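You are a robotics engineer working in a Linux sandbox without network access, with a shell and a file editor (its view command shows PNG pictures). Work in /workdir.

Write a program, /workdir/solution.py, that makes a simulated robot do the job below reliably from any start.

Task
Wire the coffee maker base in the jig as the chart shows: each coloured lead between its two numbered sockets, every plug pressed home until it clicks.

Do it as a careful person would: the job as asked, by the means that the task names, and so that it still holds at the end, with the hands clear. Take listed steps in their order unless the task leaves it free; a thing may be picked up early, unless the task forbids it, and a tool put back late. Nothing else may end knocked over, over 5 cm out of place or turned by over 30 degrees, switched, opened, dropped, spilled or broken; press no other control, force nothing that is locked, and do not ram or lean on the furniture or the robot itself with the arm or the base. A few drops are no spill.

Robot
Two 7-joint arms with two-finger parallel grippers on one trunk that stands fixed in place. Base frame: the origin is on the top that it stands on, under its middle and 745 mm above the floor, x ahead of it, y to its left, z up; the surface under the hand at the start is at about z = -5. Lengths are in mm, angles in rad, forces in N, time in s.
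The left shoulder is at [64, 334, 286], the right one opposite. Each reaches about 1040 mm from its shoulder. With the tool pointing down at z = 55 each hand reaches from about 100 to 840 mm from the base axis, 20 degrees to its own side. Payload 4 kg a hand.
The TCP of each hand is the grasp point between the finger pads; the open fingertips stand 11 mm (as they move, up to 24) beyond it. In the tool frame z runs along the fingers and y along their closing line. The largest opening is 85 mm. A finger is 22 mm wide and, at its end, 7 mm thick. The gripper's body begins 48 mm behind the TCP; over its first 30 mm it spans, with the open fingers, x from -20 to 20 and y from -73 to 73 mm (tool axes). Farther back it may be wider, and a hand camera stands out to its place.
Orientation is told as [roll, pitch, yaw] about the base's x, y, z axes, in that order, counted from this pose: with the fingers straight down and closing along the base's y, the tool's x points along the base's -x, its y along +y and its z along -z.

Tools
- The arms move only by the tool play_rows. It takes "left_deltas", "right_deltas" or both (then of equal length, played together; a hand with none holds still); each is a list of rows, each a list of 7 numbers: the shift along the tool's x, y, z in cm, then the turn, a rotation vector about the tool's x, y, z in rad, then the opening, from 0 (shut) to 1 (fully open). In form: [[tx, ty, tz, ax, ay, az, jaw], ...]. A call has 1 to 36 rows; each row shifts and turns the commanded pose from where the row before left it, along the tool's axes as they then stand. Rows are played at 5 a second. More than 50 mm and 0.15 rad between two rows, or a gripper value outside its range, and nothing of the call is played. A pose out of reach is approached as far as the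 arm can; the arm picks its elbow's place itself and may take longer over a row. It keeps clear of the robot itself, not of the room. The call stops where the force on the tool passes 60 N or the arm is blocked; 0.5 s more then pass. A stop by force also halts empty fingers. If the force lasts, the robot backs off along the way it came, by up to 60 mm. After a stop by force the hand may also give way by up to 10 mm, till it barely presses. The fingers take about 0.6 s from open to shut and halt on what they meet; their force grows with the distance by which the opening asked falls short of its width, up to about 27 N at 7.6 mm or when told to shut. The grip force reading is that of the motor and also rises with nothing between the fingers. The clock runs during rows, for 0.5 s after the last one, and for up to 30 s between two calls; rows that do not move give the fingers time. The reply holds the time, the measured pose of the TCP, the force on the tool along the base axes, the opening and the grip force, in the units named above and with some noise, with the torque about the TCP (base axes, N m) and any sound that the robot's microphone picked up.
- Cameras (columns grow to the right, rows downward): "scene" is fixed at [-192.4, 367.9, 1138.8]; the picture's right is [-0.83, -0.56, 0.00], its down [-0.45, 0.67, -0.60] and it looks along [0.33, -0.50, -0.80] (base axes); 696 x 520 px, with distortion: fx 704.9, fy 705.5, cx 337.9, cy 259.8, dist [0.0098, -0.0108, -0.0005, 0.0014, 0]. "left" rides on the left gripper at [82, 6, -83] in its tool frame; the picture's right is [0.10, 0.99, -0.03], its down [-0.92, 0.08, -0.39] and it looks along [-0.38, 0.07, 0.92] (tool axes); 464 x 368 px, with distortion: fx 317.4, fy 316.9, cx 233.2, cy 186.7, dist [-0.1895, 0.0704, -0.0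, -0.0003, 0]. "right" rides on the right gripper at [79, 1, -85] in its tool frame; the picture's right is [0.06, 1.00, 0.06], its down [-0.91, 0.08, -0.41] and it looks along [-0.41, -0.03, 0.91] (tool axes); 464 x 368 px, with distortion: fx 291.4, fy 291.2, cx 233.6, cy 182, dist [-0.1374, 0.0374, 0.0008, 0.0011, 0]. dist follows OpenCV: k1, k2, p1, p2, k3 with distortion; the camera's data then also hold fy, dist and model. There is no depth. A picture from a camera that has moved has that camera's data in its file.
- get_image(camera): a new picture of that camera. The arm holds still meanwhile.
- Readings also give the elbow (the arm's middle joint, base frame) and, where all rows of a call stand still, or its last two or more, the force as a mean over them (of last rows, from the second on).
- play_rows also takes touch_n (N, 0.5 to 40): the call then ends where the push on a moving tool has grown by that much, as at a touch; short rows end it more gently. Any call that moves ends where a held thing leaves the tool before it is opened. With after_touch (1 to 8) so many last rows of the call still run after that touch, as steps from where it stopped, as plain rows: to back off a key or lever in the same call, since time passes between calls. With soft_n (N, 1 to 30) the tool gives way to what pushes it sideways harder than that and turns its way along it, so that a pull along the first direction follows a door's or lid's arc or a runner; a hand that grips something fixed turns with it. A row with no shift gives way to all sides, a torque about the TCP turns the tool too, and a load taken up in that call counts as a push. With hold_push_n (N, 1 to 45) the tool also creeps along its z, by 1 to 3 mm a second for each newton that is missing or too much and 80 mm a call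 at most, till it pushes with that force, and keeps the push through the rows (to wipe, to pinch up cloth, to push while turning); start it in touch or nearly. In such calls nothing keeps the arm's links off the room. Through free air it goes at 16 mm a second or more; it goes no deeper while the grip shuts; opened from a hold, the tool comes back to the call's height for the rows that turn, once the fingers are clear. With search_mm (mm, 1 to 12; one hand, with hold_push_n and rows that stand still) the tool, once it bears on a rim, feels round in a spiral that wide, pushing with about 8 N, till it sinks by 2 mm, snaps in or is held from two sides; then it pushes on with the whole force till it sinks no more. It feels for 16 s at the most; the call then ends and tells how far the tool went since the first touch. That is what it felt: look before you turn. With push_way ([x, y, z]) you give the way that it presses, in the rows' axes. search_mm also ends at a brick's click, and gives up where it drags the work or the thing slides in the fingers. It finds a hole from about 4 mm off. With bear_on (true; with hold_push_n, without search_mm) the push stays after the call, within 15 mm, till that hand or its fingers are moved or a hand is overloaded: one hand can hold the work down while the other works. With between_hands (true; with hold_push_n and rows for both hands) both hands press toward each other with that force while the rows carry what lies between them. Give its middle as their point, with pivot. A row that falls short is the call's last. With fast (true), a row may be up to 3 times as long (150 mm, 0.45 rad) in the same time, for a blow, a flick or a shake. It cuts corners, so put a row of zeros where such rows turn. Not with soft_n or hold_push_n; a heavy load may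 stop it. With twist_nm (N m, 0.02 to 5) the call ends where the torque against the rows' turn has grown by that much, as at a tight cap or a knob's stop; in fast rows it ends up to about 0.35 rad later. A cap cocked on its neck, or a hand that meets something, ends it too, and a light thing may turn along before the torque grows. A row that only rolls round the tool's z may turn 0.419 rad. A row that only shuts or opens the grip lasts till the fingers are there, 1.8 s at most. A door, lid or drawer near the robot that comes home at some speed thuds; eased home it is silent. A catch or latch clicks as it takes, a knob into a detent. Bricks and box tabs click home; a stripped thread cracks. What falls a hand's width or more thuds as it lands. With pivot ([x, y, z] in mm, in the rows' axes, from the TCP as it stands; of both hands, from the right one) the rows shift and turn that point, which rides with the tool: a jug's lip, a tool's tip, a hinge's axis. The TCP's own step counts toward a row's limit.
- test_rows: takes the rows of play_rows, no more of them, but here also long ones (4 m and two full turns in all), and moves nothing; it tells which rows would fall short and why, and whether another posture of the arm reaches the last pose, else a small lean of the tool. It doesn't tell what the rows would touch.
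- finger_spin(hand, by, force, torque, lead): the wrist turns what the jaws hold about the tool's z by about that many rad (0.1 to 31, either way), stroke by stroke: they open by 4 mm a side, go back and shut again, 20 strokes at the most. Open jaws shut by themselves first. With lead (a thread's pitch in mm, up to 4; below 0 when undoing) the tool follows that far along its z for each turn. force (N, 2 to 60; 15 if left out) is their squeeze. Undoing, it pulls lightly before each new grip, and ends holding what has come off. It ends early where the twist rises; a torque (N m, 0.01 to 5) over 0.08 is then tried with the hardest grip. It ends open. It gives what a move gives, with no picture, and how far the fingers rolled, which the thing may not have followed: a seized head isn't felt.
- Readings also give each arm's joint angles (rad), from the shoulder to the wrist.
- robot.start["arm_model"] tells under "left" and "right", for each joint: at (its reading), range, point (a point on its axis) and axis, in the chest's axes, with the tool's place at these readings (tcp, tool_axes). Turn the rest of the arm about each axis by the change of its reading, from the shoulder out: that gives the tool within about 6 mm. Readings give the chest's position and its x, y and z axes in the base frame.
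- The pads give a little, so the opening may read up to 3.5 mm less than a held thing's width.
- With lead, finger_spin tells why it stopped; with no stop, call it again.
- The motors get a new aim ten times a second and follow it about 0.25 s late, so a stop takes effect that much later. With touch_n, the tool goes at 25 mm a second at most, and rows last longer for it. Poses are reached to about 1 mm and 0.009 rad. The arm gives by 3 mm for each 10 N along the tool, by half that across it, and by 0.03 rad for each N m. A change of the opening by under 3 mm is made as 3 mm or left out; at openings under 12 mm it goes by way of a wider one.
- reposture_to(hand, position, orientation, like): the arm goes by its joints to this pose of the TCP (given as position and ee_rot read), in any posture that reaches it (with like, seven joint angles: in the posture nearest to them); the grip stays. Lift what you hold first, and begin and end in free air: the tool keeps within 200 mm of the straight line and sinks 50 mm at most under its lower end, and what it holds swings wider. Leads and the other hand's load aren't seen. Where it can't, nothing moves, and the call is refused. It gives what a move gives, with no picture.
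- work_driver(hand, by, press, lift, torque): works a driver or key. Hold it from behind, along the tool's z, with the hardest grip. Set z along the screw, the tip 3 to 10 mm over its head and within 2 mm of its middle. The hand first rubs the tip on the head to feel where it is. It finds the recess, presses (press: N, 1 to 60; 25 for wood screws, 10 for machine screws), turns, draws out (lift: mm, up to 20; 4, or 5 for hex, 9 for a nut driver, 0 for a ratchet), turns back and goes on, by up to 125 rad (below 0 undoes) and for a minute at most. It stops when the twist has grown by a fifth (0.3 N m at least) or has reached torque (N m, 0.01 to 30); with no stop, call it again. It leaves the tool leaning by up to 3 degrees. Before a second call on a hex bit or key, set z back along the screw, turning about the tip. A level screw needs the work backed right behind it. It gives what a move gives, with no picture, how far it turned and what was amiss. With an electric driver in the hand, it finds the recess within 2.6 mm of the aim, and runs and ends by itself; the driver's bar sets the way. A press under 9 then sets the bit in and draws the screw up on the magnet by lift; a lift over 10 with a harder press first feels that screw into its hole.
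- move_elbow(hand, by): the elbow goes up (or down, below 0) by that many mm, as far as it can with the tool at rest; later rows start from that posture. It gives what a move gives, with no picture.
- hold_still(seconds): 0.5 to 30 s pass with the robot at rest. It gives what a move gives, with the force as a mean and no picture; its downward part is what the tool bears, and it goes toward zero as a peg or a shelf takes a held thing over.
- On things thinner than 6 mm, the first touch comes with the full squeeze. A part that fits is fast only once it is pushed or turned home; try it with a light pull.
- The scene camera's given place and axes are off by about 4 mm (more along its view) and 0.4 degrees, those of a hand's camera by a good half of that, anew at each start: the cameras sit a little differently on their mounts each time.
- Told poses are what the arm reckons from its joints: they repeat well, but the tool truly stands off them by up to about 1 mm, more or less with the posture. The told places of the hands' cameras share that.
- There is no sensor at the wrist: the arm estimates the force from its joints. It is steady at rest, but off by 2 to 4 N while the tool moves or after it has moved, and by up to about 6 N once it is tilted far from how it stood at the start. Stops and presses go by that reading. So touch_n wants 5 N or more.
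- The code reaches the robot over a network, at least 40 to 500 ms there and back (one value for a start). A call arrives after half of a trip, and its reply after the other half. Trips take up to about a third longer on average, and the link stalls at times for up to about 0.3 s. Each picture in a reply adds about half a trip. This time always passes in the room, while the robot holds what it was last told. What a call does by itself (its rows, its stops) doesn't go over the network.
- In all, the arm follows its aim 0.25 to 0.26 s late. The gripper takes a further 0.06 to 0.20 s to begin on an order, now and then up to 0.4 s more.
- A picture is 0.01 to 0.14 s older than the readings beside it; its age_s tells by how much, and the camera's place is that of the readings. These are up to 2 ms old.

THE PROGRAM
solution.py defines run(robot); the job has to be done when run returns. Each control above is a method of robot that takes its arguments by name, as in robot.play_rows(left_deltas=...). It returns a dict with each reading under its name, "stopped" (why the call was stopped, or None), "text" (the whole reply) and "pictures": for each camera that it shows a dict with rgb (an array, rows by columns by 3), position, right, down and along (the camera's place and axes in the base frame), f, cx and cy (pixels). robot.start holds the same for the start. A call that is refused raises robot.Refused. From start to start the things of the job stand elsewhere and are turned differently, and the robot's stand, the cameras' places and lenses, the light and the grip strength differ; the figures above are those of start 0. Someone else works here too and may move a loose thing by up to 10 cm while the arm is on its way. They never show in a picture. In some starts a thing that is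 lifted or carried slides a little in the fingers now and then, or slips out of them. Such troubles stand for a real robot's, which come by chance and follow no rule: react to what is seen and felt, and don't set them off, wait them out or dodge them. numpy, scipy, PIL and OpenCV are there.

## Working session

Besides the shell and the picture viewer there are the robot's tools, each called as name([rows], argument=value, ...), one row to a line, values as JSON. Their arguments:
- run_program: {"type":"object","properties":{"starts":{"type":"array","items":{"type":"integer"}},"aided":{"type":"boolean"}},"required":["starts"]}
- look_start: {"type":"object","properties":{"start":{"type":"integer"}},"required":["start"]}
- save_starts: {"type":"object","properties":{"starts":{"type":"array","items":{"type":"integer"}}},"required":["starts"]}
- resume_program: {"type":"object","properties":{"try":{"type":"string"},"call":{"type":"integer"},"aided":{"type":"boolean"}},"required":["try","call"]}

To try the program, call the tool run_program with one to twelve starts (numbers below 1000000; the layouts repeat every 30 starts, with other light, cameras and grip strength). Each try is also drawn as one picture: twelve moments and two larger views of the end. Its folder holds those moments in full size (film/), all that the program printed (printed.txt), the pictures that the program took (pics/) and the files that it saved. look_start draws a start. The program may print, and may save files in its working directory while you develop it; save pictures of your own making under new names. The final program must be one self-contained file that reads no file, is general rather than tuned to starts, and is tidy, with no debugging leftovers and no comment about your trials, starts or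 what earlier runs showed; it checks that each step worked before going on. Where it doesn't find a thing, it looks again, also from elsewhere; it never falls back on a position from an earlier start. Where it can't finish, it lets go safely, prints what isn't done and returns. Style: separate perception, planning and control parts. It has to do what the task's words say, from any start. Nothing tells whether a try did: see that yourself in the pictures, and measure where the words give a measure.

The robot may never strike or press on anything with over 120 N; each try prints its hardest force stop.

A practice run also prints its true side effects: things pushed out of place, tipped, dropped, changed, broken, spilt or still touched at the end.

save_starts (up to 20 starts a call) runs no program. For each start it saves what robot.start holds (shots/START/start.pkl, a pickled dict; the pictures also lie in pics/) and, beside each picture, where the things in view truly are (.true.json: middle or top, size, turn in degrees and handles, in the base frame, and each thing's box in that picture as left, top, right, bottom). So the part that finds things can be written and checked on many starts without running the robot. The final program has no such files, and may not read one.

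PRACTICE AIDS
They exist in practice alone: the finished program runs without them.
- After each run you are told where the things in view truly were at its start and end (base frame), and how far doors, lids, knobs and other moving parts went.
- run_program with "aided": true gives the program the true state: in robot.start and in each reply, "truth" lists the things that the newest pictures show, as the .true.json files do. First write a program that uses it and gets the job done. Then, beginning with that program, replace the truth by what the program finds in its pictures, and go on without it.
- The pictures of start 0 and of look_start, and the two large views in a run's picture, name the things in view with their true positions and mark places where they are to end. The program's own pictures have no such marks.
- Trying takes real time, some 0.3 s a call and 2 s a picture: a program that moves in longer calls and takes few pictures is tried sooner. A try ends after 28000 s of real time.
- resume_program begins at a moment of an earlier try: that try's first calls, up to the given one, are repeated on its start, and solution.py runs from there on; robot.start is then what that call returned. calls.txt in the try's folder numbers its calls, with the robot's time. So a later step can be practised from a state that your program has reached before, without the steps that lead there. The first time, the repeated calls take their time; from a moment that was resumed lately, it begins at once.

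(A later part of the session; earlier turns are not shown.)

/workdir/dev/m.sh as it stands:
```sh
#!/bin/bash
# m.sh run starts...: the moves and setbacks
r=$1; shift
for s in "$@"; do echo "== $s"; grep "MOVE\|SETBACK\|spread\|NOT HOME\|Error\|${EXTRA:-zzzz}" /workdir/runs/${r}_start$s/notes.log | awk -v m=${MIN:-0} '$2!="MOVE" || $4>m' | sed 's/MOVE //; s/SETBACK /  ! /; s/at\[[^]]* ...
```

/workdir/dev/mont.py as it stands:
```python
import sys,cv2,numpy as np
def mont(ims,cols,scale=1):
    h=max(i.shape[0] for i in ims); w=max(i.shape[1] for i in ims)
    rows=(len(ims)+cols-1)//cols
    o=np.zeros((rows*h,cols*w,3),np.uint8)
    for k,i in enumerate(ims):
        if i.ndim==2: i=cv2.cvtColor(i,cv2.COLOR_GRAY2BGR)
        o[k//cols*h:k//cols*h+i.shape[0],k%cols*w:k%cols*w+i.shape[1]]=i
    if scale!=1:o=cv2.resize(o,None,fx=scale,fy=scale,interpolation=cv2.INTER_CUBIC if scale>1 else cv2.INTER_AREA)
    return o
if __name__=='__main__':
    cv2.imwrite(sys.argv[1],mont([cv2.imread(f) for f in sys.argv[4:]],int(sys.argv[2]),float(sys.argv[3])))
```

run_program(starts=[160,190,220,186,216,183,184,193,194,195], aided=true)

```text
start 160: the program ran to its end; ended at 1341 s after 600 calls; force stops 0; side effects: none; picture: runs/026_start160/film.png
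truly, at the start (base frame, mm): 
truly, at the end (base frame, mm): brown lead middle [222.0, -50.0, 23.0]; brown plug middle [278.0, -126.0, 46.0], turned -120.0 degrees; brown plug middle [283.0, -63.0, 46.0], turned -150.0 degrees; blue lead middle [397.0, -89.0, 36.0]; blue plug middle [328.0, -61.0, 46.0], turned 165.0 degrees; blue plug middle [368.0, -212.0, 46.0], turned 150.0 degrees; red lead middle [257.0, -220.0, 37.0]; red plug middle [279.0, -167.0, 46.0], turned -61.0 degrees; red plug middle [302.0, -220.0, 46.0], turned -60.0 degrees; green lead middle [386.0, -172.0, 43.0]; green plug middle [341.0, -147.0, 46.0], turned 18.0 degrees; green plug middle [373.0, -65.0, 46.0], turned 60.0 degrees; crate middle [410.0, 391.0, 35.0], turned 6.0 degrees; crate middle [393.0, -637.0, 35.0], turned 1.0 degrees; crate middle [689.0, 349.0, 56.0], turned -93.0 degrees
All leads are wired.

start 190: the program ran to its end; ended at 728 s after 346 calls; force stops 0; side effects: none; picture: runs/026_start190/film.png
truly, at the start (base frame, mm): 
truly, at the end (base frame, mm): brown lead middle [221.0, -51.0, 23.0]; brown plug middle [278.0, -126.0, 46.0], turned -120.0 degrees; brown plug middle [283.0, -63.0, 46.0], turned -150.0 degrees; blue lead middle [397.0, -89.0, 36.0]; blue plug middle [328.0, -61.0, 46.0], turned 166.0 degrees; blue plug middle [368.0, -212.0, 46.0], turned 150.0 degrees; red lead middle [317.0, -217.0, 43.0]; red plug middle [307.0, -221.0, 47.0], turned 30.0 degrees; red plug middle [280.0, -168.0, 46.0], turned -30.0 degrees; green lead middle [386.0, -172.0, 43.0]; green plug middle [342.0, -147.0, 46.0], turned 30.0 degrees; green plug middle [373.0, -65.0, 46.0], turned 60.0 degrees; crate middle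 [410.0, 391.0, 35.0], turned 6.0 degrees; crate middle [393.0, -637.0, 35.0], turned 1.0 degrees; crate middle [689.0, 349.0, 56.0], turned -93.0 degrees
All leads are wired.

start 220: the program ran to its end; ended at 1293 s after 607 calls; force stops 0; side effects: none; picture: runs/026_start220/film.png
truly, at the start (base frame, mm): brown lead middle [273.0, 118.0, 6.0]; brown plug middle [256.0, 36.0, 18.0], turned -178.0 degrees; brown plug middle [298.0, 38.0, 18.0], turned -178.0 degrees; blue lead middle [366.0, 122.0, 6.0]; blue plug middle [349.0, 40.0, 18.0], turned -178.0 degrees; blue plug middle [391.0, 42.0, 18.0], turned -178.0 degrees; red lead middle [318.0, -368.0, 19.0]; red plug middle [270.0, -321.0, 18.0], turned 2.0 degrees; red plug middle [324.0, -284.0, 7.0], turned 135.0 degrees; green lead middle [387.0, -397.0, 6.0]; green plug middle [363.0, -317.0, 18.0], turned 2.0 degrees; green plug middle [405.0, -315.0, 18.0], turned 2.0 degrees; crate middle [393.0, -637.0, 35.0], turned 1.0 degrees; wiring chart middle [589.0, -207.0, 121.0], turned -85.0 degrees
truly, at the end (base frame, mm): brown lead middle [221.0, -51.0, 22.0]; brown plug middle [278.0, -126.0, 46.0], turned -120.0 degrees; brown plug middle [283.0, -63.0, 46.0], turned -150.0 degrees; blue lead middle [397.0, -89.0, 36.0]; blue plug middle [328.0, -61.0, 46.0], turned 165.0 degrees; blue plug middle [368.0, -212.0, 46.0], turned 150.0 degrees; red lead middle [246.0, -227.0, 35.0]; red plug middle [279.0, -167.0, 46.0], turned -60.0 degrees; red plug middle [304.0, -221.0, 46.0], turned -30.0 degrees; green lead middle [386.0, -172.0, 43.0]; green plug middle [342.0, -147.0, 46.0], turned 29.0 degrees; green plug middle [373.0, -65.0, 46.0], turned 60.0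 degrees; crate middle [410.0, 391.0, 35.0], turned 6.0 degrees; crate middle [393.0, -637.0, 35.0], turned 1.0 degrees; crate middle [689.0, 349.0, 56.0], turned -93.0 degrees
All leads are wired.

start 186: the program ran to its end; ended at 658 s after 360 calls; force stops 0; side effects: none; picture: runs/026_start186/film.png
truly, at the start (base frame, mm): brown lead middle [193.0, 45.0, 4.0]; brown plug middle [178.0, -38.0, 16.0], turned -175.0 degrees; brown plug middle [223.0, -34.0, 16.0], turned -175.0 degrees; blue lead middle [293.0, 54.0, 4.0]; blue plug middle [278.0, -29.0, 16.0], turned -175.0 degrees; blue plug middle [324.0, -25.0, 16.0], turned -175.0 degrees; red lead middle [252.0, -452.0, 9.0]; red plug middle [208.0, -395.0, 16.0], turned 5.0 degrees; red plug middle [272.0, -361.0, 6.0], turned 38.0 degrees; green lead middle [339.0, -465.0, 4.0]; green plug middle [309.0, -386.0, 16.0], turned 5.0 degrees; green plug middle [354.0, -382.0, 16.0], turned 5.0 degrees; crate middle [668.0, -629.0, 87.0], turned -93.0 degrees; wiring chart middle [613.0, -183.0, 119.0], turned -83.0 degrees; crate middle [342.0, -781.0, 32.0], turned -1.0 degrees
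truly, at the end (base frame, mm): brown lead middle [142.0, -128.0, 26.0]; brown plug middle [208.0, -197.0, 46.0], turned -120.0 degrees; brown plug middle [210.0, -130.0, 47.0], turned -135.0 degrees; blue lead middle [332.0, -158.0, 41.0]; blue plug middle [260.0, -125.0, 47.0], turned 165.0 degrees; blue plug middle [310.0, -286.0, 46.0], turned 165.0 degrees; red lead middle [301.0, -293.0, 42.0]; red plug middle [245.0, -299.0, 47.0], turned 30.0 degrees; red plug middle [219.0, -241.0, 47.0], turned 75.0 degrees; green lead middle [318.0, -239.0, 44.0]; green plug middle [279.0, -217.0, 47.0], turned 45.0 degrees; green plug middle [308.0, -127.0, 47.0], turned 60.0 degrees; crate middle [600.0, 277.0, 59.0], turned -83.0 degrees; crate middle [303.0, 358.0, 32.0], turned 8.0 degrees; crate middle [342.0, -781.0, 32.0], turned -1.0 degrees
All leads are wired.

start 216: the program ran to its end; ended at 843 s after 431 calls; force stops 0; side effects: none; picture: runs/026_start216/film.png
truly, at the start (base frame, mm): brown lead middle [193.0, 45.0, 4.0]; brown plug middle [178.0, -38.0, 16.0], turned -175.0 degrees; brown plug middle [223.0, -34.0, 16.0], turned -175.0 degrees; blue lead middle [293.0, 54.0, 4.0]; blue plug middle [278.0, -29.0, 16.0], turned -175.0 degrees; blue plug middle [324.0, -25.0, 16.0], turned -175.0 degrees; red lead middle [251.0, -452.0, 9.0]; red plug middle [208.0, -395.0, 16.0], turned 5.0 degrees; red plug middle [272.0, -361.0, 6.0], turned 37.0 degrees; green lead middle [339.0, -465.0, 4.0]; green plug middle [309.0, -386.0, 16.0], turned 5.0 degrees; green plug middle [354.0, -382.0, 16.0], turned 5.0 degrees; wiring chart middle [613.0, -183.0, 119.0], turned -83.0 degrees; crate middle [342.0, -781.0,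 32.0], turned -1.0 degrees; crate middle [668.0, -629.0, 87.0], turned -93.0 degrees; crate middle [600.0, 277.0, 59.0], turned -83.0 degrees
truly, at the end (base frame, mm): brown lead middle [142.0, -129.0, 26.0]; brown plug middle [208.0, -197.0, 46.0], turned -120.0 degrees; brown plug middle [210.0, -130.0, 46.0], turned -135.0 degrees; blue lead middle [332.0, -158.0, 41.0]; blue plug middle [260.0, -125.0, 47.0], turned 165.0 degrees; blue plug middle [310.0, -286.0, 46.0], turned 165.0 degrees; red lead middle [299.0, -291.0, 42.0]; red plug middle [245.0, -299.0, 46.0], turned 29.0 degrees; red plug middle [220.0, -241.0, 46.0], turned 75.0 degrees; green lead middle [318.0, -239.0, 44.0]; green plug middle [279.0, -217.0, 46.0], turned 45.0 degrees; green plug middle [308.0, -127.0, 46.0], turned 59.0 degrees; crate middle [600.0, 277.0, 59.0], turned -83.0 degrees; crate middle [303.0, 358.0, 32.0], turned 8.0 degrees; crate middle [342.0, -781.0, 32.0], turned -1.0 degrees
All leads are wired.

start 183: the program ran to its end; ended at 659 s after 342 calls; force stops 0; side effects: none; picture: runs/026_start183/film.png
truly, at the start (base frame, mm): brown lead middle [288.0, 83.0, 3.0]; brown plug middle [256.0, 4.0, 16.0], turned 174.0 degrees; brown plug middle [304.0, -1.0, 16.0], turned 174.0 degrees; blue lead middle [394.0, 72.0, 3.0]; blue plug middle [363.0, -6.0, 16.0], turned 174.0 degrees; blue plug middle [411.0, -11.0, 16.0], turned 174.0 degrees; red lead middle [236.0, -436.0, 3.0]; red plug middle [220.0, -353.0, 16.0], turned -6.0 degrees; red plug middle [269.0, -358.0, 16.0], turned -6.0 degrees; green lead middle [343.0, -447.0, 3.0]; green plug middle [327.0, -363.0, 16.0], turned -6.0 degrees; green plug middle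 [375.0, -368.0, 16.0], turned -6.0 degrees; wiring chart middle [557.0, -205.0, 120.0], turned -95.0 degrees; crate middle [324.0, -726.0, 27.0], turned -16.0 degrees; crate middle [647.0, -727.0, 27.0], turned 88.0 degrees
truly, at the end (base frame, mm): brown lead middle [209.0, -78.0, 22.0]; brown plug middle [258.0, -158.0, 48.0], turned -120.0 degrees; brown plug middle [274.0, -87.0, 49.0], turned -150.0 degrees; blue lead middle [387.0, -141.0, 43.0]; blue plug middle [326.0, -92.0, 48.0], turned 150.0 degrees; blue plug middle [346.0, -270.0, 49.0], turned 164.0 degrees; red lead middle [195.0, -279.0, 31.0]; red plug middle [253.0, -206.0, 49.0], turned -60.0 degrees; red plug middle [272.0, -270.0, 49.0], turned -45.0 degrees; green lead middle [391.0, -175.0, 48.0]; green plug middle [327.0, -193.0, 49.0], turned 15.0 degrees; green plug middle [374.0, -97.0, 49.0], turned 164.0 degrees; crate middle [465.0, 354.0, 27.0], turned -3.0 degrees; crate middle [324.0, -726.0, 27.0], turned -16.0 degrees
All leads are wired.

start 184: the program ran to its end; ended at 699 s after 370 calls; force stops 0; side effects: none; picture: runs/026_start184/film.png
truly, at the start (base frame, mm): brown lead middle [273.0, 55.0, 5.0]; brown plug middle [257.0, -28.0, 18.0], turned -175.0 degrees; brown plug middle [304.0, -24.0, 18.0], turned -175.0 degrees; blue lead middle [375.0, 64.0, 5.0]; blue plug middle [359.0, -19.0, 18.0], turned -175.0 degrees; blue plug middle [406.0, -15.0, 18.0], turned -175.0 degrees; red lead middle [318.0, -464.0, 5.0]; red plug middle [288.0, -385.0, 18.0], turned 5.0 degrees; red plug middle [334.0, -381.0, 18.0], turned 5.0 degrees; green lead middle [420.0, -455.0, 5.0]; green plug middle [390.0, -376.0, 18.0], turned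 5.0 degrees; green plug middle [436.0, -372.0, 18.0], turned 5.0 degrees; wiring chart middle [612.0, -110.0, 127.0], turned -99.0 degrees; crate middle [448.0, -740.0, 28.0], turned 6.0 degrees; crate middle [755.0, -589.0, 28.0], turned -83.0 degrees
truly, at the end (base frame, mm): brown lead middle [221.0, -118.0, 28.0]; brown plug middle [288.0, -187.0, 49.0], turned -120.0 degrees; brown plug middle [290.0, -119.0, 49.0], turned -135.0 degrees; blue lead middle [412.0, -148.0, 44.0]; blue plug middle [341.0, -114.0, 49.0], turned 165.0 degrees; blue plug middle [391.0, -278.0, 49.0], turned 165.0 degrees; red lead middle [279.0, -331.0, 32.0]; red plug middle [293.0, -234.0, 49.0], turned -30.0 degrees; red plug middle [324.0, -291.0, 49.0], turned 15.0 degrees; green lead middle [392.0, -235.0, 48.0]; green plug middle [360.0, -208.0, 49.0], turned 29.0 degrees; green plug middle [386.0, -118.0, 49.0], turned 0.0 degrees; crate middle [407.0, 341.0, 28.0], turned 12.0 degrees; crate middle [694.0, 321.0, 53.0], turned -84.0 degrees; crate middle [448.0, -740.0, 28.0], turned 6.0 degrees
All leads are wired.

start 193: the program ran to its end; ended at 674 s after 341 calls; force stops 0; side effects: none; picture: runs/026_start193/film.png
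truly, at the start (base frame, mm): brown lead middle [274.0, 46.0, 5.0]; brown plug middle [256.0, -37.0, 17.0], turned -176.0 degrees; brown plug middle [303.0, -34.0, 17.0], turned -176.0 degrees; blue lead middle [378.0, 52.0, 5.0]; blue plug middle [360.0, -30.0, 17.0], turned -176.0 degrees; blue plug middle [408.0, -27.0, 17.0], turned -176.0 degrees; red lead middle [307.0, -474.0, 5.0]; red plug middle [279.0, -395.0, 17.0], turned 4.0 degrees; red plug middle [326.0, -392.0, 17.0], turned 4.0 degrees; green lead middle [412.0, -468.0, 5.0]; green plug middle [383.0, -388.0, 17.0], turned 4.0 degrees; green plug middle [430.0, -385.0, 17.0], turned 4.0 degrees; crate middle [467.0, -739.0, 27.0], turned -8.0 degrees; wiring chart middle [638.0, -124.0, 123.0], turned -83.0 degrees; crate middle [762.0, -655.0, 27.0], turned -84.0 degrees
truly, at the end (base frame, mm): brown lead middle [221.0, -132.0, 21.0]; brown plug middle [283.0, -198.0, 49.0], turned -105.0 degrees; brown plug middle [287.0, -127.0, 49.0], turned -135.0 degrees; blue lead middle [408.0, -159.0, 43.0]; blue plug middle [339.0, -122.0, 49.0], turned 165.0 degrees; blue plug middle [387.0, -291.0, 49.0], turned 165.0 degrees; red lead middle [273.0, -343.0, 32.0]; red plug middle [288.0, -245.0, 49.0], turned -30.0 degrees; red plug middle [318.0, -304.0, 49.0], turned 15.0 degrees; green lead middle [393.0, -242.0, 46.0]; green plug middle [355.0, -220.0, 49.0], turned 15.0 degrees; green plug middle [389.0, -126.0, 49.0], turned 60.0 degrees; crate middle [331.0, 332.0, 27.0], turned 4.0 degrees; crate middle [685.0, 316.0, 56.0], turned -93.0 degrees; crate middle [467.0, -739.0, 27.0], turned -8.0 degrees
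All leads are wired.

start 194: the program ran to its end; ended at 717 s after 377 calls; force stops 0; side effects: none; picture: runs/026_start194/film.png
truly, at the start (base frame, mm): brown lead middle [250.0, 29.0, 1.0]; brown plug middle [224.0, -50.0, 12.0], turned 176.0 degrees; brown plug middle [266.0, -53.0, 12.0], turned 176.0 degrees; blue lead middle [342.0, 23.0, 1.0]; blue plug middle [316.0, -56.0, 12.0], turned 176.0 degrees; blue plug middle [358.0, -59.0, 12.0], turned 176.0 degrees; red lead middle [218.0, -489.0, 1.0]; red plug middle [202.0, -407.0, 12.0], turned -4.0 degrees; red plug middle [244.0, -410.0, 12.0], turned -4.0 degrees; green lead middle [310.0, -494.0, 1.0]; green plug middle [294.0, -413.0, 12.0], turned -4.0 degrees; green plug middle [336.0, -415.0, 12.0], turned -4.0 degrees; wiring chart middle [515.0, -219.0, 132.0], turned -99.0 degrees; crate middle [271.0, -764.0, 26.0], turned -29.0 degrees; crate middle [640.0, -755.0, 26.0], turned -92.0 degrees
truly, at the end (base frame, mm): brown lead middle [177.0, -137.0, 17.0]; brown plug middle [229.0, -214.0, 40.0], turned -120.0 degrees; brown plug middle [241.0, -152.0, 40.0], turned -149.0 degrees; blue lead middle [344.0, -186.0, 31.0]; blue plug middle [286.0, -154.0, 40.0], turned 165.0 degrees; blue plug middle [308.0, -307.0, 41.0], turned 172.0 degrees; red lead middle [183.0, -333.0, 19.0]; red plug middle [227.0, -255.0, 42.0], turned -60.0 degrees; red plug middle [246.0, -311.0, 40.0], turned -15.0 degrees; green lead middle [356.0, -235.0, 44.0]; green plug middle [291.0, -241.0, 40.0], turned 29.0 degrees; green plug middle [329.0, -157.0, 40.0], turned 150.0 degrees; crate middle [425.0, 323.0, 26.0], turned -3.0 degrees; crate middle [271.0, -764.0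, 26.0], turned -29.0 degrees; crate middle [708.0, 267.0, 50.0], turned -94.0 degrees
All leads are wired.

start 195: the program ran to its end; ended at 942 s after 459 calls; force stops 0; side effects: none; picture: runs/026_start195/film.png
truly, at the start (base frame, mm): brown lead middle [190.0, 119.0, 2.0]; brown plug middle [168.0, 38.0, 14.0], turned -180.0 degrees; brown plug middle [214.0, 38.0, 14.0], turned -180.0 degrees; blue lead middle [291.0, 120.0, 2.0]; blue plug middle [269.0, 39.0, 14.0], turned -180.0 degrees; blue plug middle [315.0, 39.0, 14.0], turned -180.0 degrees; red lead middle [194.0, -401.0, 2.0]; red plug middle [170.0, -320.0, 14.0], turned 0.0 degrees; red plug middle [216.0, -320.0, 14.0], turned 1.0 degrees; green lead middle [295.0, -400.0, 2.0]; green plug middle [272.0, -319.0, 14.0], turned 0.0 degrees; green plug middle [317.0, -319.0, 14.0], turned 1.0 degrees; wiring chart middle [512.0, -27.0, 116.0], turned -89.0 degrees; crate middle [313.0, -655.0, 25.0], turned 53.0 degrees; crate middle [631.0, -642.0, 25.0], turned -91.0 degrees
truly, at the end (base frame, mm): brown lead middle [143.0, -34.0, 28.0]; brown plug middle [187.0, -123.0, 45.0], turned -135.0 degrees; brown plug middle [196.0, -55.0, 45.0], turned 180.0 degrees; blue lead middle [309.0, -93.0, 40.0]; blue plug middle [243.0, -55.0, 45.0], turned 165.0 degrees; blue plug middle [280.0, -220.0, 45.0], turned 165.0 degrees; red lead middle [258.0, -227.0, 44.0]; red plug middle [194.0, -166.0, 45.0], turned 90.0 degrees; red plug middle [213.0, -229.0, 45.0], turned 0.0 degrees; green lead middle [304.0, -173.0, 43.0]; green plug middle [255.0, -149.0, 45.0], turned 30.0 degrees; green plug middle [291.0, -61.0, 46.0], turned 45.0 degrees; crate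 middle [313.0, -655.0, 25.0], turned 53.0 degrees; crate middle [615.0, 369.0, 55.0], turned -89.0 degrees; crate middle [323.0, 424.0, 25.0], turned -9.0 degrees
All leads are wired.
```

```bash
cd /workdir && MIN=6.5 dev/m.sh 026 160 220 216 194 195; grep -v "search\|no way\|close\|entry\|measure" runs/026_start194/notes.log | grep -A12 "MOVE red" | cut -c1-130
```

```text
== 160
#254 red 12.4 r x-68>4 h-120 x t30/30 turn-34 spot[0.0 -250.0]
#262 spread True [0.0 -250.0 6.6]
#292   ! a red plug is no longer where it was
#320 red 19.7 r x-49>4 h-135 x t0/0 turn-15 spot[50.0 -250.0]
#323   ! moved
#346 red 19.7 r x-49>4 h-135 x t0/0 turn-15 spot[50.0 -250.0]
#354 spread True [50.0 -250.0 6.6]
#384   ! a red plug is no longer where it was
#412 red 21.3 r x-49>4 h-135 x t0/0 turn0.0 spot[-25.0 -250.0]
#420 spread True [-25.0 -250.0 6.6]
#449   ! a red plug is no longer where it was
#490 red 22.3 r x-49>4 h-150 x t0/0 turn-15 spot[-150.0 -250.0]
#498 spread True [-150.0 -250.0 6.6]
#527   ! a red plug is no longer where it was
#548 red 10.1 l x-136>0 h55 x t1/30 turn-60  r x-136>5 h-150 x t89/0 turn155
== 220
#243 red 12.3 r x-68>4 h-120 x t30/30 turn-34 spot[0.0 -250.0]
#251 spread True [0.0 -250.0 6.6]
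#280   ! a red plug is no longer where it was
#308 red 19.6 r x-49>4 h-135 x t0/0 turn-15 spot[50.0 -250.0]
#311   ! moved
#334 red 19.6 r x-49>4 h-135 x t0/0 turn-15 spot[50.0 -250.0]
#342 spread True [50.0 -250.0 6.6]
#371   ! a red plug is no longer where it was
#399 red 21.3 r x-49>4 h-135 x t0/0 turn0.0 spot[-25.0 -250.0]
#407 spread True [-25.0 -250.0 6.6]
#436   ! a red plug is no longer where it was
#477 red 22.4 r x-49>4 h-150 x t0/0 turn-15 spot[-150.0 -250.0]
#485 spread True [-150.0 -250.0 6.6]
#516   ! a red plug is no longer where it was
#539 red 10.2 r x-134>0 h-135 y t38/50 turn109
== 216
#310 red 12.7 r x-73>5 h-60 x t30/30 turn26 spot[100.0 -250.0]
#318 spread True [100.0 -250.0 7.1]
#352 red 10.7 r x102>0 h-179 x t1/44 turn60  l x102>0 h-105 x t91/20 turn74
== 194
#291   ! forced
#298   ! the right hand didn't arrive (out of reach)
#322 green 8.7 l x16>0 h60 x t25/33 turn100  r x16>7 h60 x t56/0 turn0
== 195
#153   ! forced
#159   ! forced
#178 red 17.7 l x-127>0 h176 x t14/48 turn240  r x-127>4 h-120 x t91/10 turnNone
#189   ! the fingers missed a red plug
#214 red 21.1 r x-31>5 h-90 x t30/30 turn-14 spot[150.0 -250.0]
#222 spread True [150.0 -250.0 7.2]
#256 red 13.8 r x130>0 h37 x t3/61 turn-120  l x130>0 h-120 x t87/10 turn203
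#310 red 11.7 l x-24>4 h0 y t5/10 turn128
#109 MOVE red 5.1 l x-68>4 h-150 x t10/10 turn-58
#117 grip 13.20 13.11 [-0.3 -0.4 2.3] [42.5] err[-1.10 -0.17 -0.40] yaw-1 tilt0/0
#121 aim None [-0.41 0.35 0.00] err[-1.0 -0.3 1.5] yaw-0 tilt0/4
#125 probe [0.00 0.00 -0.65] [0.3 -0.6 1.3] [-0.3 0.8 1.4] err[-0.4 -0.3 2.4] yaw0 tilt0/6
#130 probe [1.0 0.4 -2.7] [-1.4 -1.1 -2.9] [-5.4 8.3 24.1] err[-1.1 0.3 2.2] yaw-0 tilt0/6
#132 press 40.00 0.00 [-2.3 -0.6 0.7] 2
#135 press 50.00 2.10 [-4.3 -1.6 -0.2] 2
#142 press 50.00 0.30 [-1.00 0.80 0.90] 3
#143 in err[-0.4 -0.0 -2.3] yaw1 tilt0/5
#154 MOVE red 3.9 r x-25>5 h-105 x t20/20 turn57
#161 grip 13.20 13.11 [-0.40 -0.30 0.50] [42.6] err[-0.85 -0.90 -0.32] yaw-0 tilt0/1
#165 aim 0.30 [0.27 -0.06 0.00] err[-0.3 -1.3 -0.5] yaw0 tilt0/0
#169 probe [0.00 0.00 -0.19] [-0.3 -0.9 -6.0] [-0.30 -0.10 0.90] err[0.06 -1.17 0.18] yaw-0 tilt1/1
#171 press 40.00 3.10 [-0.10 0.40 0.30] 4
#172 press 40.00 0.10 [-0.20 0.60 0.60] 4
#172 in err[0.10 -0.30 -0.23] yaw0 tilt0/1
#183 MOVE blue 3.2 l x25>2 h75 x t0/0 turn-12
#190 grip 13.20 13.11 [-2.4 0.0 0.3] [43.0] err[-0.44 0.03 -0.28] yaw1 tilt0/0
#194 aim 0.30 [-0.56 -0.27 0.00] err[-0.76 -0.33 -0.17] yaw0 tilt0/0
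#198 probe [0.00 0.00 -0.27] [0.0 -0.4 -1.6] [-1.2 2.0 1.3] err[-0.05 -0.18 -0.36] yaw0 tilt0/0
#203 probe [0.00 -0.60 -0.07] [0.3 0.4 -9.2] [-3.1 7.4 23.0] err[-0.75 -0.38 0.04] yaw0 tilt0/0
#205 press 40.00 0.00 [-1.4 -0.5 1.6] 5
```

```bash
cd /workdir && awk '{n=substr($1,2)+0; if(n>=128&&n<=145)print}' runs/026_start194/calls.log | sed 's/ q\[[^]]*\]//' | cut -c1-260; grep -h -o "'heard[^']*'" runs/02[3-6]*/calls.log | sed 's/[0-9.]\+/N/g' | sort | uniq -c
```

```text
#128 312s t=232.5 play_rows left 3 {'touch_n': 10.0} p[232.6, -250.5, 81.1] F[-0.4, 0.6, 0.7] w13.2 
#129 314s t=233.8 play_rows left 3 {'touch_n': 10.0} p[231.5, -251.2, 78.1] F[-0.7, 0.6, 0.6] w13.2 
#130 320s t=237.5 play_rows left 15 {'touch_n': 28.0} p[231.8, -251.8, 71.5] F[-5.4, 8.3, 24.1] w13.2 
#131 322s t=238.4 play_rows left 1  p[231.8, -251.8, 71.0] F[-5.1, 8.5, 24.3] w13.2 
#132 325s t=240.9 play_rows left 17 {'touch_n': 15.7} p[231.8, -251.7, 71.0] F[-2.3, -0.6, 0.7] w13.2 ["stopped in row 8 (left hand): the force on the tool changed by as much as was asked; the commanded pose now lies on the row's line, as far along as the tool
#133 326s t=242.0 play_rows left 2  p[231.8, -251.8, 71.0] F[-4.2, 1.2, 7.3] w13.2 
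#134 333s t=247.9 play_rows left 26 {'touch_n': 40.0} p[232.4, -251.8, 69.0] F[-9.5, 15.4, 42.0] w13.2 
#135 335s t=248.8 play_rows left 1  p[232.6, -251.6, 68.9] F[-4.3, -1.6, -0.2] w13.2 
#136 337s t=251.0 play_rows left 2  p[232.7, -251.6, 68.8] F[-1.8, 1.0, 1.0] w22.1 
#137 339s t=253.1 play_rows left 7  p[227.7, -254.4, 96.1] F[-0.2, 1.1, -0.6] w22.1 
#138 340s t=254.4 play_rows left 2  p[227.2, -254.7, 95.9] F[-0.2, 0.7, -0.7] w0.0 
#139 344s t=258.2 play_rows left 15 {'touch_n': 10.0} p[227.9, -254.3, 81.6] F[-0.2, 1.0, 1.7] w0.0 ["stopped in row 15 (left hand): the force on the tool changed by as much as was asked; the commanded pose now lies on the row's line, as far along as the tool 
#140 346s t=259.4 play_rows left 2  p[228.0, -254.4, 81.5] F[-0.6, 2.8, 6.6] w0.0 
#141 355s t=265.3 play_rows left 26 {'touch_n': 40.0} p[230.9, -254.3, 80.2] F[-2.3, 14.1, 40.3] w0.0 ['heard: snap']
#142 358s t=266.3 play_rows left 1  p[233.7, -252.4, 81.3] F[-1.0, 0.8, 0.9] w0.0 
#143 359s t=268.0 play_rows left 5  p[227.4, -254.1, 96.2] F[-0.8, 0.3, -0.2] w0.0 
#144 360s t=269.6 play_rows left 2  p[227.4, -254.1, 96.1] F[-0.7, 0.4, -0.3] w12.9 
#145 361s t=270.9 play_rows left 3  p[227.7, -254.3, 114.0] F[-1.0, 1.4, 0.1] w12.9 
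      8 'heard: pop'
    350 'heard: snap'
```

```bash
cd /workdir && grep -v "no way\|close\|press\|cal " runs/026_start220/notes.log | awk '{n=substr($1,2)+0; if(n>=225&&n<=400)print}' | cut -c1-150; cat dev/common.py; head -30 dev/t20.py
```

```text
#236 measure right 4 0.25 0.28 3.92 err[0.12 -0.10 0.47] yaw-59 tilt89/90
#242 measure right 2 0.16 1.00 1.99 err[0.10 -0.99 -0.02] yaw-1 tilt0/0
#243 MOVE red 12.3 r x-68>4 h-120 x t30/30 turn-34 spot[0.0 -250.0]
#246 entry [0.33 0.99 0.00] err[0.10 -1.00 -0.01] yaw-1 tilt0/0
#250 grip 13.10 13.20 [3.0 0.2 0.1] [65.9] err[0.10 -1.00 -0.01] yaw-1 tilt0/1
#251 spread True [0.0 -250.0 6.6]
#263 aim 0.40 [-0.10 -0.04 0.00] err[-0.1 -1.7 0.1] yaw0 tilt0/1
#267 probe [0.00 0.00 -0.22] [-0.3 -0.8 -9.5] [1.9 -0.3 2.0] err[-0.5 -1.5 0.2] yaw0 tilt0/0
#269 in err[-0.20 -0.72 0.20] yaw0 tilt0/0
#280 SETBACK a red plug is no longer where it was
#286 search red [-12.4 -204.4 6.8] 0.15
#298 measure right 4 0.18 0.33 3.92 err[-0.51 -0.45 0.45] yaw-111 tilt89/90
#308 MOVE red 19.6 r x-49>4 h-135 x t0/0 turn-15 spot[50.0 -250.0]
#311 entry [inf inf inf] err[-0.20 -0.72 0.20] yaw0 tilt0/0
#311 SETBACK moved
#324 measure right 4 0.20 0.24 3.92 err[-0.49 -0.41 0.58] yaw-16 tilt89/90
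#334 MOVE red 19.6 r x-49>4 h-135 x t0/0 turn-15 spot[50.0 -250.0]
#337 entry [inf inf inf] err[-0.20 -0.72 0.20] yaw0 tilt0/0
#341 grip 13.10 13.20 [-0.3 1.4 1.5] [65.5] err[-0.20 -0.72 0.20] yaw0 tilt0/1
#342 spread True [50.0 -250.0 6.6]
#354 aim None [0.20 0.01 0.00] err[-0.15 -0.91 0.29] yaw0 tilt0/1
#358 probe [0.00 0.00 -0.64] [0.1 0.0 -9.2] [0.4 -0.2 3.0] err[0.24 -0.10 0.39] yaw0 tilt0/0
#360 in err[0.02 -0.11 0.20] yaw0 tilt0/0
#371 SETBACK a red plug is no longer where it was
#377 search red [21.5 -200.1 7.2] 0.18
#389 measure right 4 0.27 0.37 3.82 err[-0.6 -1.2 0.5] yaw107 tilt90/90
#399 MOVE red 21.3 r x-49>4 h-135 x t0/0 turn0.0 spot[-25.0 -250.0]
import glob,pickle,sys,json,time
sys.path.insert(0,'/workdir/dev')
for _f in sorted(glob.glob('/workdir/src/*.py')): exec(compile(open(_f).read(),_f,'exec'))
from mont import mont
np.set_printoptions(precision=2,suppress=True,linewidth=160)
def save(name,rgb): cv2.imwrite('/workdir/dev/'+name+'.png',np.ascontiguousarray(rgb[...,::-1]) if rgb.ndim==3 else rgb)
def gridded(v,frame,hx,hy,step,g=10):
    im=np.ascontiguousarray(sample(v.rgb,v.project(plane_grid(frame,hx,hy,step))))
    im=(255*(im/255.)**.7).astype(np.uint8); o=im.copy()
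    for x in range(-hx//g*g+g,hx,g):
        X=int(round((x+hx)/step)); cv2.line(o,(X,0),(X,9999),(255,255,0),1)
        if x%(2*g)==0: cv2.putText(im,str(x),(X-10,12),0,.4,(255,0,255),1); cv2.putText(o,str(x),(X-10,12),0,.4,(255,0,255),1)
    for y in range(-hy//g*g+g,hy,g):
        Y=int(round((y+hy)/step)); cv2.line(o,(0,Y),(9999,Y),(255,255,0),1)
        if y%(2*g)==0: cv2.putText(im,str(y),(0,Y+4),0,.4,(255,0,255),1); cv2.putText(o,str(y),(0,Y+4),0,.4,(255,0,255),1)
    return cv2.addWeighted(im,.75,o,.25,0)
def load_run(d):
    """views of a run, with the final mounts and jig"""
    D=[pickle.load(open(f,'rb')) for f in sorted(glob.glob(d+'/v*.pkl'))]
    M={}
    for x in D:
        M.setdefault(x['side'],Mount()).twist=x['twist']
    V=[]
    for x in D:
        v=View(x['pic'],M[x['side']],Pose(x['p'],x['R']),x['w']); v.tag=x['tag']; v.truth=x['truth']; v.side=x['side']; V.append(v)
    J=[x['jig'] for x in D if x['jig'] is not None]
    for m in M.values(): balance_colours([v for v in V if v.mount is m][:6],Jig(J[-1]))
    return V,Jig(J[-1])
RUNS=sorted(glob.glob('/workdir/runs/00[89]_*'))
def DBG(*a): print(*[np.round(x,2) if not isinstance(x,str) else x for x in a],end=" | ")
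def vs_truth(plug,T):
    c=plug.at((0,4,5)); t=min([t for t in T if t['name']==plug.colour+' plug'],key=lambda t:norm(c-t['centre']))
    R=plug.pose.R
    return f"d{np.round(c-t['centre'],1)} yaw{np.degrees(wrap(heading(R[:,0])+np.pi-np.radians(t['yaw']))):.0f} tilt {np.degrees(np.arccos(R[2,2])):.0f}/{t['tilt']}"
class FakeRobot:
    def __init__(s,n): s.start=pickle.load(open(f'/workdir/shots/{n%30}/start.pkl','rb'))
def fake_cell(d):
    n=int(d.split('start')[1]); f=f'/tmp/cell{n}.pkl'
    import os
    cell=Cell(FakeRobot(n))
    if not os.path.exists(f):
        V,jig=load_run(d); v=[v for v in V if v.tag=='chart'][0]
        T=[t for t in v.truth if 'chart' in t['name']][0]
        F=Pose((*T['centre'][:2],T['foot_top_z'][0]),rot_z(np.radians(T['yaw']+90)))@Pose((-T['size'][1]/2,0,0),rot((0,-CHART_SLOPE,0)))
        chart=Chart(F,T['size'][0]/420,{'brown': [1, 3], 'red': [4, 5], 'blue': [2, 6], 'green': [7, 8]})
        P=[]
        for t in [t for v in V for t in v.truth if 'plug' in t['name']]:
            c=t['name'].split()[0]
            if any(norm(p.middle-t['centre'])<15 for p in P): continue
            g=[v for v in V if isinstance(v.tag,dict) and norm(np.subtract(v.tag['centre'],t['centre']))<5]
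            if t['tilt']: P.append(find_plugs(g,jig,c,np.array(t['centre']),25)[0].plug)
            else:
                R=rot_z(np.radians(t['yaw']+180)); P.append(Plug(c,Pose(t['centre']-R@(0,4,5)*jig.scale,R),jig.scale))
        pickle.dump((jig.state,chart,P),open(f,'wb'))
    st,cell.chart,cell.plugs=pickle.load(open(f,'rb')); cell.survey=Survey(Jig(st))
    for p in cell.plugs: p.winding=first_winding(cell.jig,p,cell.mate(p))
    return cell
def show(m,jig):
    a=m.plug.pose@m.hold; b=m.goal@m.hold
    return f"{m.cost:.1f} {m.arm.side[0]} x{jig.pose.inward(m.plug.middle)[0]:.0f}>{m.socket} h{np.degrees(heading(m.goal.R[:,1])):.0f} {'y' if abs(m.hold.R[1,1])>.5 else 'x'} t{np.degrees(np.arccos(min(1,-a.R[2,2]))):.0f}/{np.degrees(np.arccos(min(1,-b.R[2,2]))):.0f} turn{m.turn and round(np.degrees(m.turn))}"
def note(*a): print(*a)
def run_views(name):
    d='/workdir/runs/'+name; V,jig=load_run(d)
    return dict(zip([int(f[-8:-4]) for f in sorted(glob.glob(d+'/v*.pkl'))],V)),jig
def true_upright(v,jig,colour,near):
    t=min([t for t in v.truth if t['name']==colour+' plug'],key=lambda t:norm(np.subtract(t['centre'],near)))
    R=rot_z(np.radians(t['yaw']+180)); return Plug(colour,Pose(t['centre']-R@(0,4,5)*jig.scale,R),jig.scale)
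def state_at(name,call,colour):
    """cell as at a 'measure' that ended with this call: socketed/racked plugs from the truth, the loose one from the pictures"""
    import os
    f=f'/tmp/state_{name}_{call}.pkl'; n=int(name.split('start')[1]); cell=Cell(FakeRobot(n))
    if not os.path.exists(f):
        V,jig=run_views(name); chart=None
        for k in sorted(V)[:8]:
            chart=chart or read_chart(V[k],jig.bench)
        views=[V[k] for k in sorted(V) if k<=call][-4:]
        P=[]
        for c in LEAD_COLOURS:
            got=[]
            for k in sorted([k for k in V if k<=call],reverse=True):
                T=[t for t in V[k].truth if t['name']==c+' plug']
                for t in T:
                    if t['centre'][2]<jig.bench+60 and all(norm(np.subtract(t['centre'],g['centre']))>8 for g in got) and len(got)<2: got.append(t)
                if len(got)==2: break
            for t in got:
                R=rot_z(np.radians(t['yaw']+180)); p=Plug(c,Pose(t['centre']-R@(0,4,5)*jig.scale,R),jig.scale)
                if t['tilt']>10 and c==colour: p=find_plugs(views,jig,c,np.array(t['centre']),25)[0].plug
                p.socket=next((s for s in SOCKETS if norm(jig.socket(s)-p.pose.p)<4),0); P.append(p)
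        plug=[p for p in P if p.colour==colour and not p.stands_in(jig.holes())][0]
        pickle.dump((jig.state,chart,P,P.index(plug),cord_points(views,jig,P),trace_cord(views,jig,plug,140)),open(f,'wb'))
    st,cell.chart,cell.plugs,i,cords,cord=pickle.load(open(f,'rb')); cell.survey=Survey(Jig(st))
    for p in cell.plugs: p.winding=first_winding(cell.jig,p,cell.mate(p))
    return cell,cell.plugs[i],cords,cord
def show(m,jig):
    a=m.plug.pose@m.hold; b=m.goal@m.hold
    return f"{m.cost:.1f} {m.arm.side[0]} x{jig.pose.inward(m.plug.middle)[0]:.0f}>{m.socket} h{np.degrees(heading(m.goal.R[:,1])):.0f} {'y' if abs(m.hold.R[1,1])>.5 else 'x'} t{np.degrees(np.arccos(min(1,-a.R[2,2]))):.0f}/{np.degrees(np.arccos(min(1,-b.R[2,2]))):.0f} turn{m.turn and round(np.degrees(m.turn))}"+(f" s{m.dangle:.0f} to{jig.pose.inward(m.goal.p)[:2].round()}" if m.dangle else f" at{jig.pose.inward(m.goal.p).round()} then {show(m.onward,jig)}" if m.onward else '')
exec(open('/workdir/dev/common.py').read())
a=sys.argv[1:]; ims=[]
for i in range(0,len(a),3):
    for f in sorted(glob.glob(f'/workdir/runs/{a[i]}/v*.pkl')):
        n=int(f[-8:-4])
        if int(a[i+1])<=n<=int(a[i+2]):
            im=np.ascontiguousarray(pickle.load(open(f,'rb'))['pic']['rgb']); cv2.putText(im,str(n),(4,24),0,.8,(255,255,0),2); ims.append(im)
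save('m1',mont(ims,min(len(ims),3 if len(ims)<=6 else 4),.8 if len(ims)<=6 else .65))
```

```bash
cd /workdir && grep -h "spread\|search red" runs/025_start160/notes.log runs/023_start130/notes.log | head -20; for f in runs/02[3-6]*/notes.log; do grep -A30 "spread True" $f | grep "spread\|MOVE\|SETBACK" | head -3 | sed "s|^|${f:5:12} |" | cut -c1-130; done; cat dev/t46.py; python3 dev/t20.py 026_start220 287 298 026_start220 378 389
```

```text
#40 search red [-67.5 -175.8 24.5] 0.20
#40 search red [-17.9 -145.0 7.8] 0.25
#251 spread True [75.0 -250.0 6.6]
#286 search red [61.4 -210.1 6.2] 0.22
#485 search red [-28.4 -77.2 52.7] 0.29
#485 search red [-55.9 -45.6 55.2] 0.68
#485 search red [-64.8 -56.0 46.2] 0.77
#485 search red [-58.4 -77.0 55.9] 0.80
#485 search red [-59.7 -74.8 48.4] 0.86
#488 search red [-28.4 -77.2 52.7] 0.31
#488 search red [-57.1 -45.8 53.1] 0.57
#488 search red [-58.4 -76.8 39.3] 0.68
#488 search red [-61.2 -72.0 46.9] 0.84
#488 search red [-58.2 -76.1 53.2] 0.87
#488 search red [-59.2 -60.1 67.2] 1.05
#488 search red [-50.7 -46.5 79.2] 1.07
#488 search red [-45.5 -51.7 77.4] 1.20
#494 search red [-28.3 -76.3 52.7] 0.23
#494 search red [-62.0 -72.7 42.2] 0.67
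#494 search red [-26.5 -79.1 76.6] 0.71
023_start120 #194 spread True [-50.0 250.0 7.3]
023_start120 #239 MOVE brown 9.5 r x-48>0 h-178 x t9/49 turn-80 at[-4.0 127.5 84.7] then 0.0 l x-48>1 h150 x t89/0 turn-32
023_start125 #237 spread True [75.0 -250.0 6.8]
023_start125 #271 MOVE green 10.4 r x81>0 h-174 x t2/58 turn40 at[90.5 -140.2 81.5] then 0.0 l x81>7 h-90 x t91/0 turn84
023_start126 #265 spread True [100.0 -250.0 7.1]
023_start126 #299 MOVE red 10.6 r x98>0 h-175 x t1/44 turn80 at[90.0 -187.2 83.0] then 0.0 l x98>0 h-105 x t89/20 turn70
023_start126 #348 MOVE red 3.5 r x73>4 h-15 x t14/20 turn75
023_start127 #249 spread True [50.0 -250.0 6.7]
023_start127 #282 MOVE green 9.1 r x71>0 h75 y t39/50 turn77
023_start127 #316 MOVE green 5.1 l x-70>7 h-90 x t13/0 turn216
023_start128 #235 spread True [25.0 -250.0 6.8]
023_start128 #270 MOVE red 11.2 l x4>0 h-90 y t38/50 turn71
023_start128 #303 MOVE red 5.8 l x-26>5 h30 x t7/0 turn111
023_start130 #242 spread True [75.0 -250.0 6.6]
023_start130 #271 SETBACK a red plug is no longer where it was
023_start130 #293 MOVE red 8.3 r x59>0 h-91 x t11/51 turn-60 at[-5.5 -140.2 83.5] then 0.0 l x59>4 h-120 x t92/0 turn-29
023_start132 #223 spread True [-50.0 250.0 7.1]
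023_start132 #258 MOVE brown 9.5 r x-48>0 h-162 x t3/60 turn-80 at[-4.0 128.5 83.5] then 0.0 l x-48>1 h120 x t89/0 turn-78
023_start137 #202 spread True [125.0 250.0 6.9]
023_start137 #246 MOVE blue 8.8 l x119>0 h179 x t4/44 turn0.0 at[88.6 187.4 83.5] then 0.0 r x119>6 h75 x t89/0 turn-104
023_start137 #259 SETBACK a blue plug slipped out of the fingers
023_start139 #287 spread True [25.0 -250.0 7.2]
023_start139 #323 MOVE red 9.3 r x32>0 h-87 x t10/53 turn180 at[40.5 -141.1 83.5] then 0.0 l x32>5 h-135 x t89/0 turn-48
023_start144 #220 spread True [125.0 250.0 6.6]
023_start144 #261 MOVE blue 9.8 r x120>0 h-167 x t10/57 turn-20 at[88.8 174.1 82.0] then 0.0 l x120>6 h60 x t90/0 turn-133
024_start121 #218 spread True [-125.0 250.0 7.1]
024_start121 #253 MOVE blue 9.9 r x-110>0 h-179 x t3/57 turn-60 at[-49.1 127.6 84.7] then 0.0 l x-110>0 h-150 x t91/10 turn29
024_start121 #269 SETBACK the left hand can't get to the other one
024_start131 #193 spread True [-125.0 250.0 7.3]
024_start131 #207 SETBACK DROP 0.61 [0.1 83.8 120.1] 0.00
024_start131 #209 SETBACK dropped
024_start149 #208 spread True [-125.0 250.0 7.0]
024_start149 #246 MOVE blue 9.9 r x-108>0 h-180 x t1/57 turn-80 at[-50.1 128.2 84.7] then 0.0 l x-108>0 h-150 x t89/10 turn30
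024_start149 #263 SETBACK the left hand can't get to the other one
025_start150 #202 spread True [-50.0 250.0 7.2]
025_start150 #242 MOVE brown 9.3 r x-48>0 h-170 x t9/60 turn-80 at[-4.3 128.7 83.5] then 0.0 l x-48>1 h150 x t90/0 turn-40
025_start155 #239 spread True [75.0 -250.0 6.8]
025_start155 #272 MOVE green 9.9 r x80>0 h-134 x t1/58 turn80 at[3.7 -138.7 81.5] then 0.0 l x80>7 h-90 x t90/0 turn44
025_start156 #242 spread True [100.0 -250.0 7.1]
025_start156 #276 MOVE red 11.1 r x101>0 h175 x t13/45 turn80 at[88.5 -188.6 85.0] then 0.0 l x101>0 h-105 x t91/20 turn80
025_start156 #332 MOVE red 3.4 l x74>4 h0 x t20/0 turn90
025_start157 #274 spread True [50.0 -250.0 6.7]
025_start157 #311 MOVE green 9.5 l x49>0 h45 y t39/50 turn-171
025_start157 #347 MOVE green 5.1 r x-66>7 h-30 x t17/0 turn307
025_start158 #263 spread True [25.0 -250.0 6.8]
025_start158 #298 MOVE red 10.0 l x12>0 h-90 y t40/50 turn80
025_start158 #330 MOVE red 5.9 l x-27>5 h30 x t9/0 turn113
025_start160 #251 spread True [75.0 -250.0 6.6]
025_start160 #280 SETBACK a red plug is no longer where it was
025_start160 #299 MOVE red 9.5 r x61>0 h-53 x t10/57 turn-20 at[97.4 -136.5 83.5] then 0.0 l x61>0 h-30 x t89/0 turn23
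025_start162 #193 spread True [-50.0 250.0 7.1]
025_start162 #229 MOVE brown 8.9 r x-50>0 h-162 x t1/60 turn-80 at[-3.9 128.5 83.5] then 0.0 l x-50>1 h120 x t90/0 turn-78
025_start167 #181 spread True [125.0 250.0 6.9]
025_start167 #214 MOVE blue 8.0 l x121>0 h169 x t7/53 turn0.0 at[86.4 186.7 83.5] then 0.0 r x121>6 h75 x t92/0 turn-94
025_start167 #262 MOVE green 3.5 r x27>8 h-60 x t0/0 turn23
025_start169 #236 spread True [50.0 -250.0 7.2]
025_start169 #269 MOVE red 9.6 r x50>0 h169 x t7/44 turn140 at[41.8 -186.8 83.5] then 0.0 l x50>5 h-30 x t89/0 turn-199
025_start174 #205 spread True [125.0 250.0 6.6]
025_start174 #252 MOVE blue 9.2 r x117>0 h-163 x t11/57 turn-20 at[89.2 174.1 82.0] then 0.0 l x117>6 h60 x t88/0 turn-137
026_start160 #262 spread True [0.0 -250.0 6.6]
026_start160 #292 SETBACK a red plug is no longer where it was
026_start160 #320 MOVE red 19.7 r x-49>4 h-135 x t0/0 turn-15 spot[50.0 -250.0]
026_start186 #243 spread True [100.0 -250.0 7.1]
026_start186 #277 MOVE red 10.7 r x102>0 h-178 x t1/44 turn60 at[89.6 -187.2 83.0] then 0.0 l x102>0 h-105 x t91/20 turn73
026_start190 #247 spread True [75.0 -250.0 6.6]
026_start190 #276 SETBACK a red plug is no longer where it was
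026_start190 #295 MOVE red 8.0 r x62>0 h-71 x t10/53 turn-40 at[41.6 -141.8 83.5] then 0.0 l x62>4 h-120 x t90/0 turn-49
026_start195 #222 spread True [150.0 -250.0 7.2]
026_start195 #256 MOVE red 13.8 r x130>0 h37 x t3/61 turn-120 at[45.7 -185.9 82.0] then 0.0 l x130>0 h-120 x t87/10 turn203
026_start195 #310 MOVE red 11.7 l x-24>4 h0 y t5/10 turn128
026_start216 #318 spread True [100.0 -250.0 7.1]
026_start216 #352 MOVE red 10.7 r x102>0 h-179 x t1/44 turn60 at[89.5 -187.2 83.0] then 0.0 l x102>0 h-105 x t91/20 turn74
026_start216 #400 MOVE red 3.6 r x74>4 h-15 x t20/20 turn80
026_start220 #251 spread True [0.0 -250.0 6.6]
026_start220 #280 SETBACK a red plug is no longer where it was
026_start220 #308 MOVE red 19.6 r x-49>4 h-135 x t0/0 turn-15 spot[50.0 -250.0]
exec(open('/workdir/dev/common.py').read())
a=sys.argv[1:]
for name,call,c in zip(a[::3],a[1::3],a[2::3]):
    cell,plug,cords,cord=state_at(name,int(call),c)
    t=time.time(); M=sorted(handover_moves(cell,plug,cords),key=lambda m:m.cost); print(name,call,'sleeve z',plug.pose.R[2,1].round(2),len(M),round(time.time()-t,1))
    for m in M[:2]:
        g=m.arm; g.aim=m.goal@m.hold; g.opening=0; cell.link.readings[g.side+'_width']=6
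        sp=cell.space(m.onward.arm,plug); so=m.goal@m.onward.hold@Pose(-STANDOFF*UP); gr=m.goal@m.onward.hold
        cl=[Space(sp.reach,-999,[],[s]).clearance(so.p,so.R) for s in sp.room]
        print('  ',show(m,cell.jig),'| clr %.0f %.0f'%(sp.clearance(so.p,so.R),sp.clearance(gr.p,gr.R)),np.argmin(cl),len(cl),'snag %.1f'%pinch_costs(plug,cords,m.grasp.p[None],m.grasp.R[None])[0])
        g.opening=85
```

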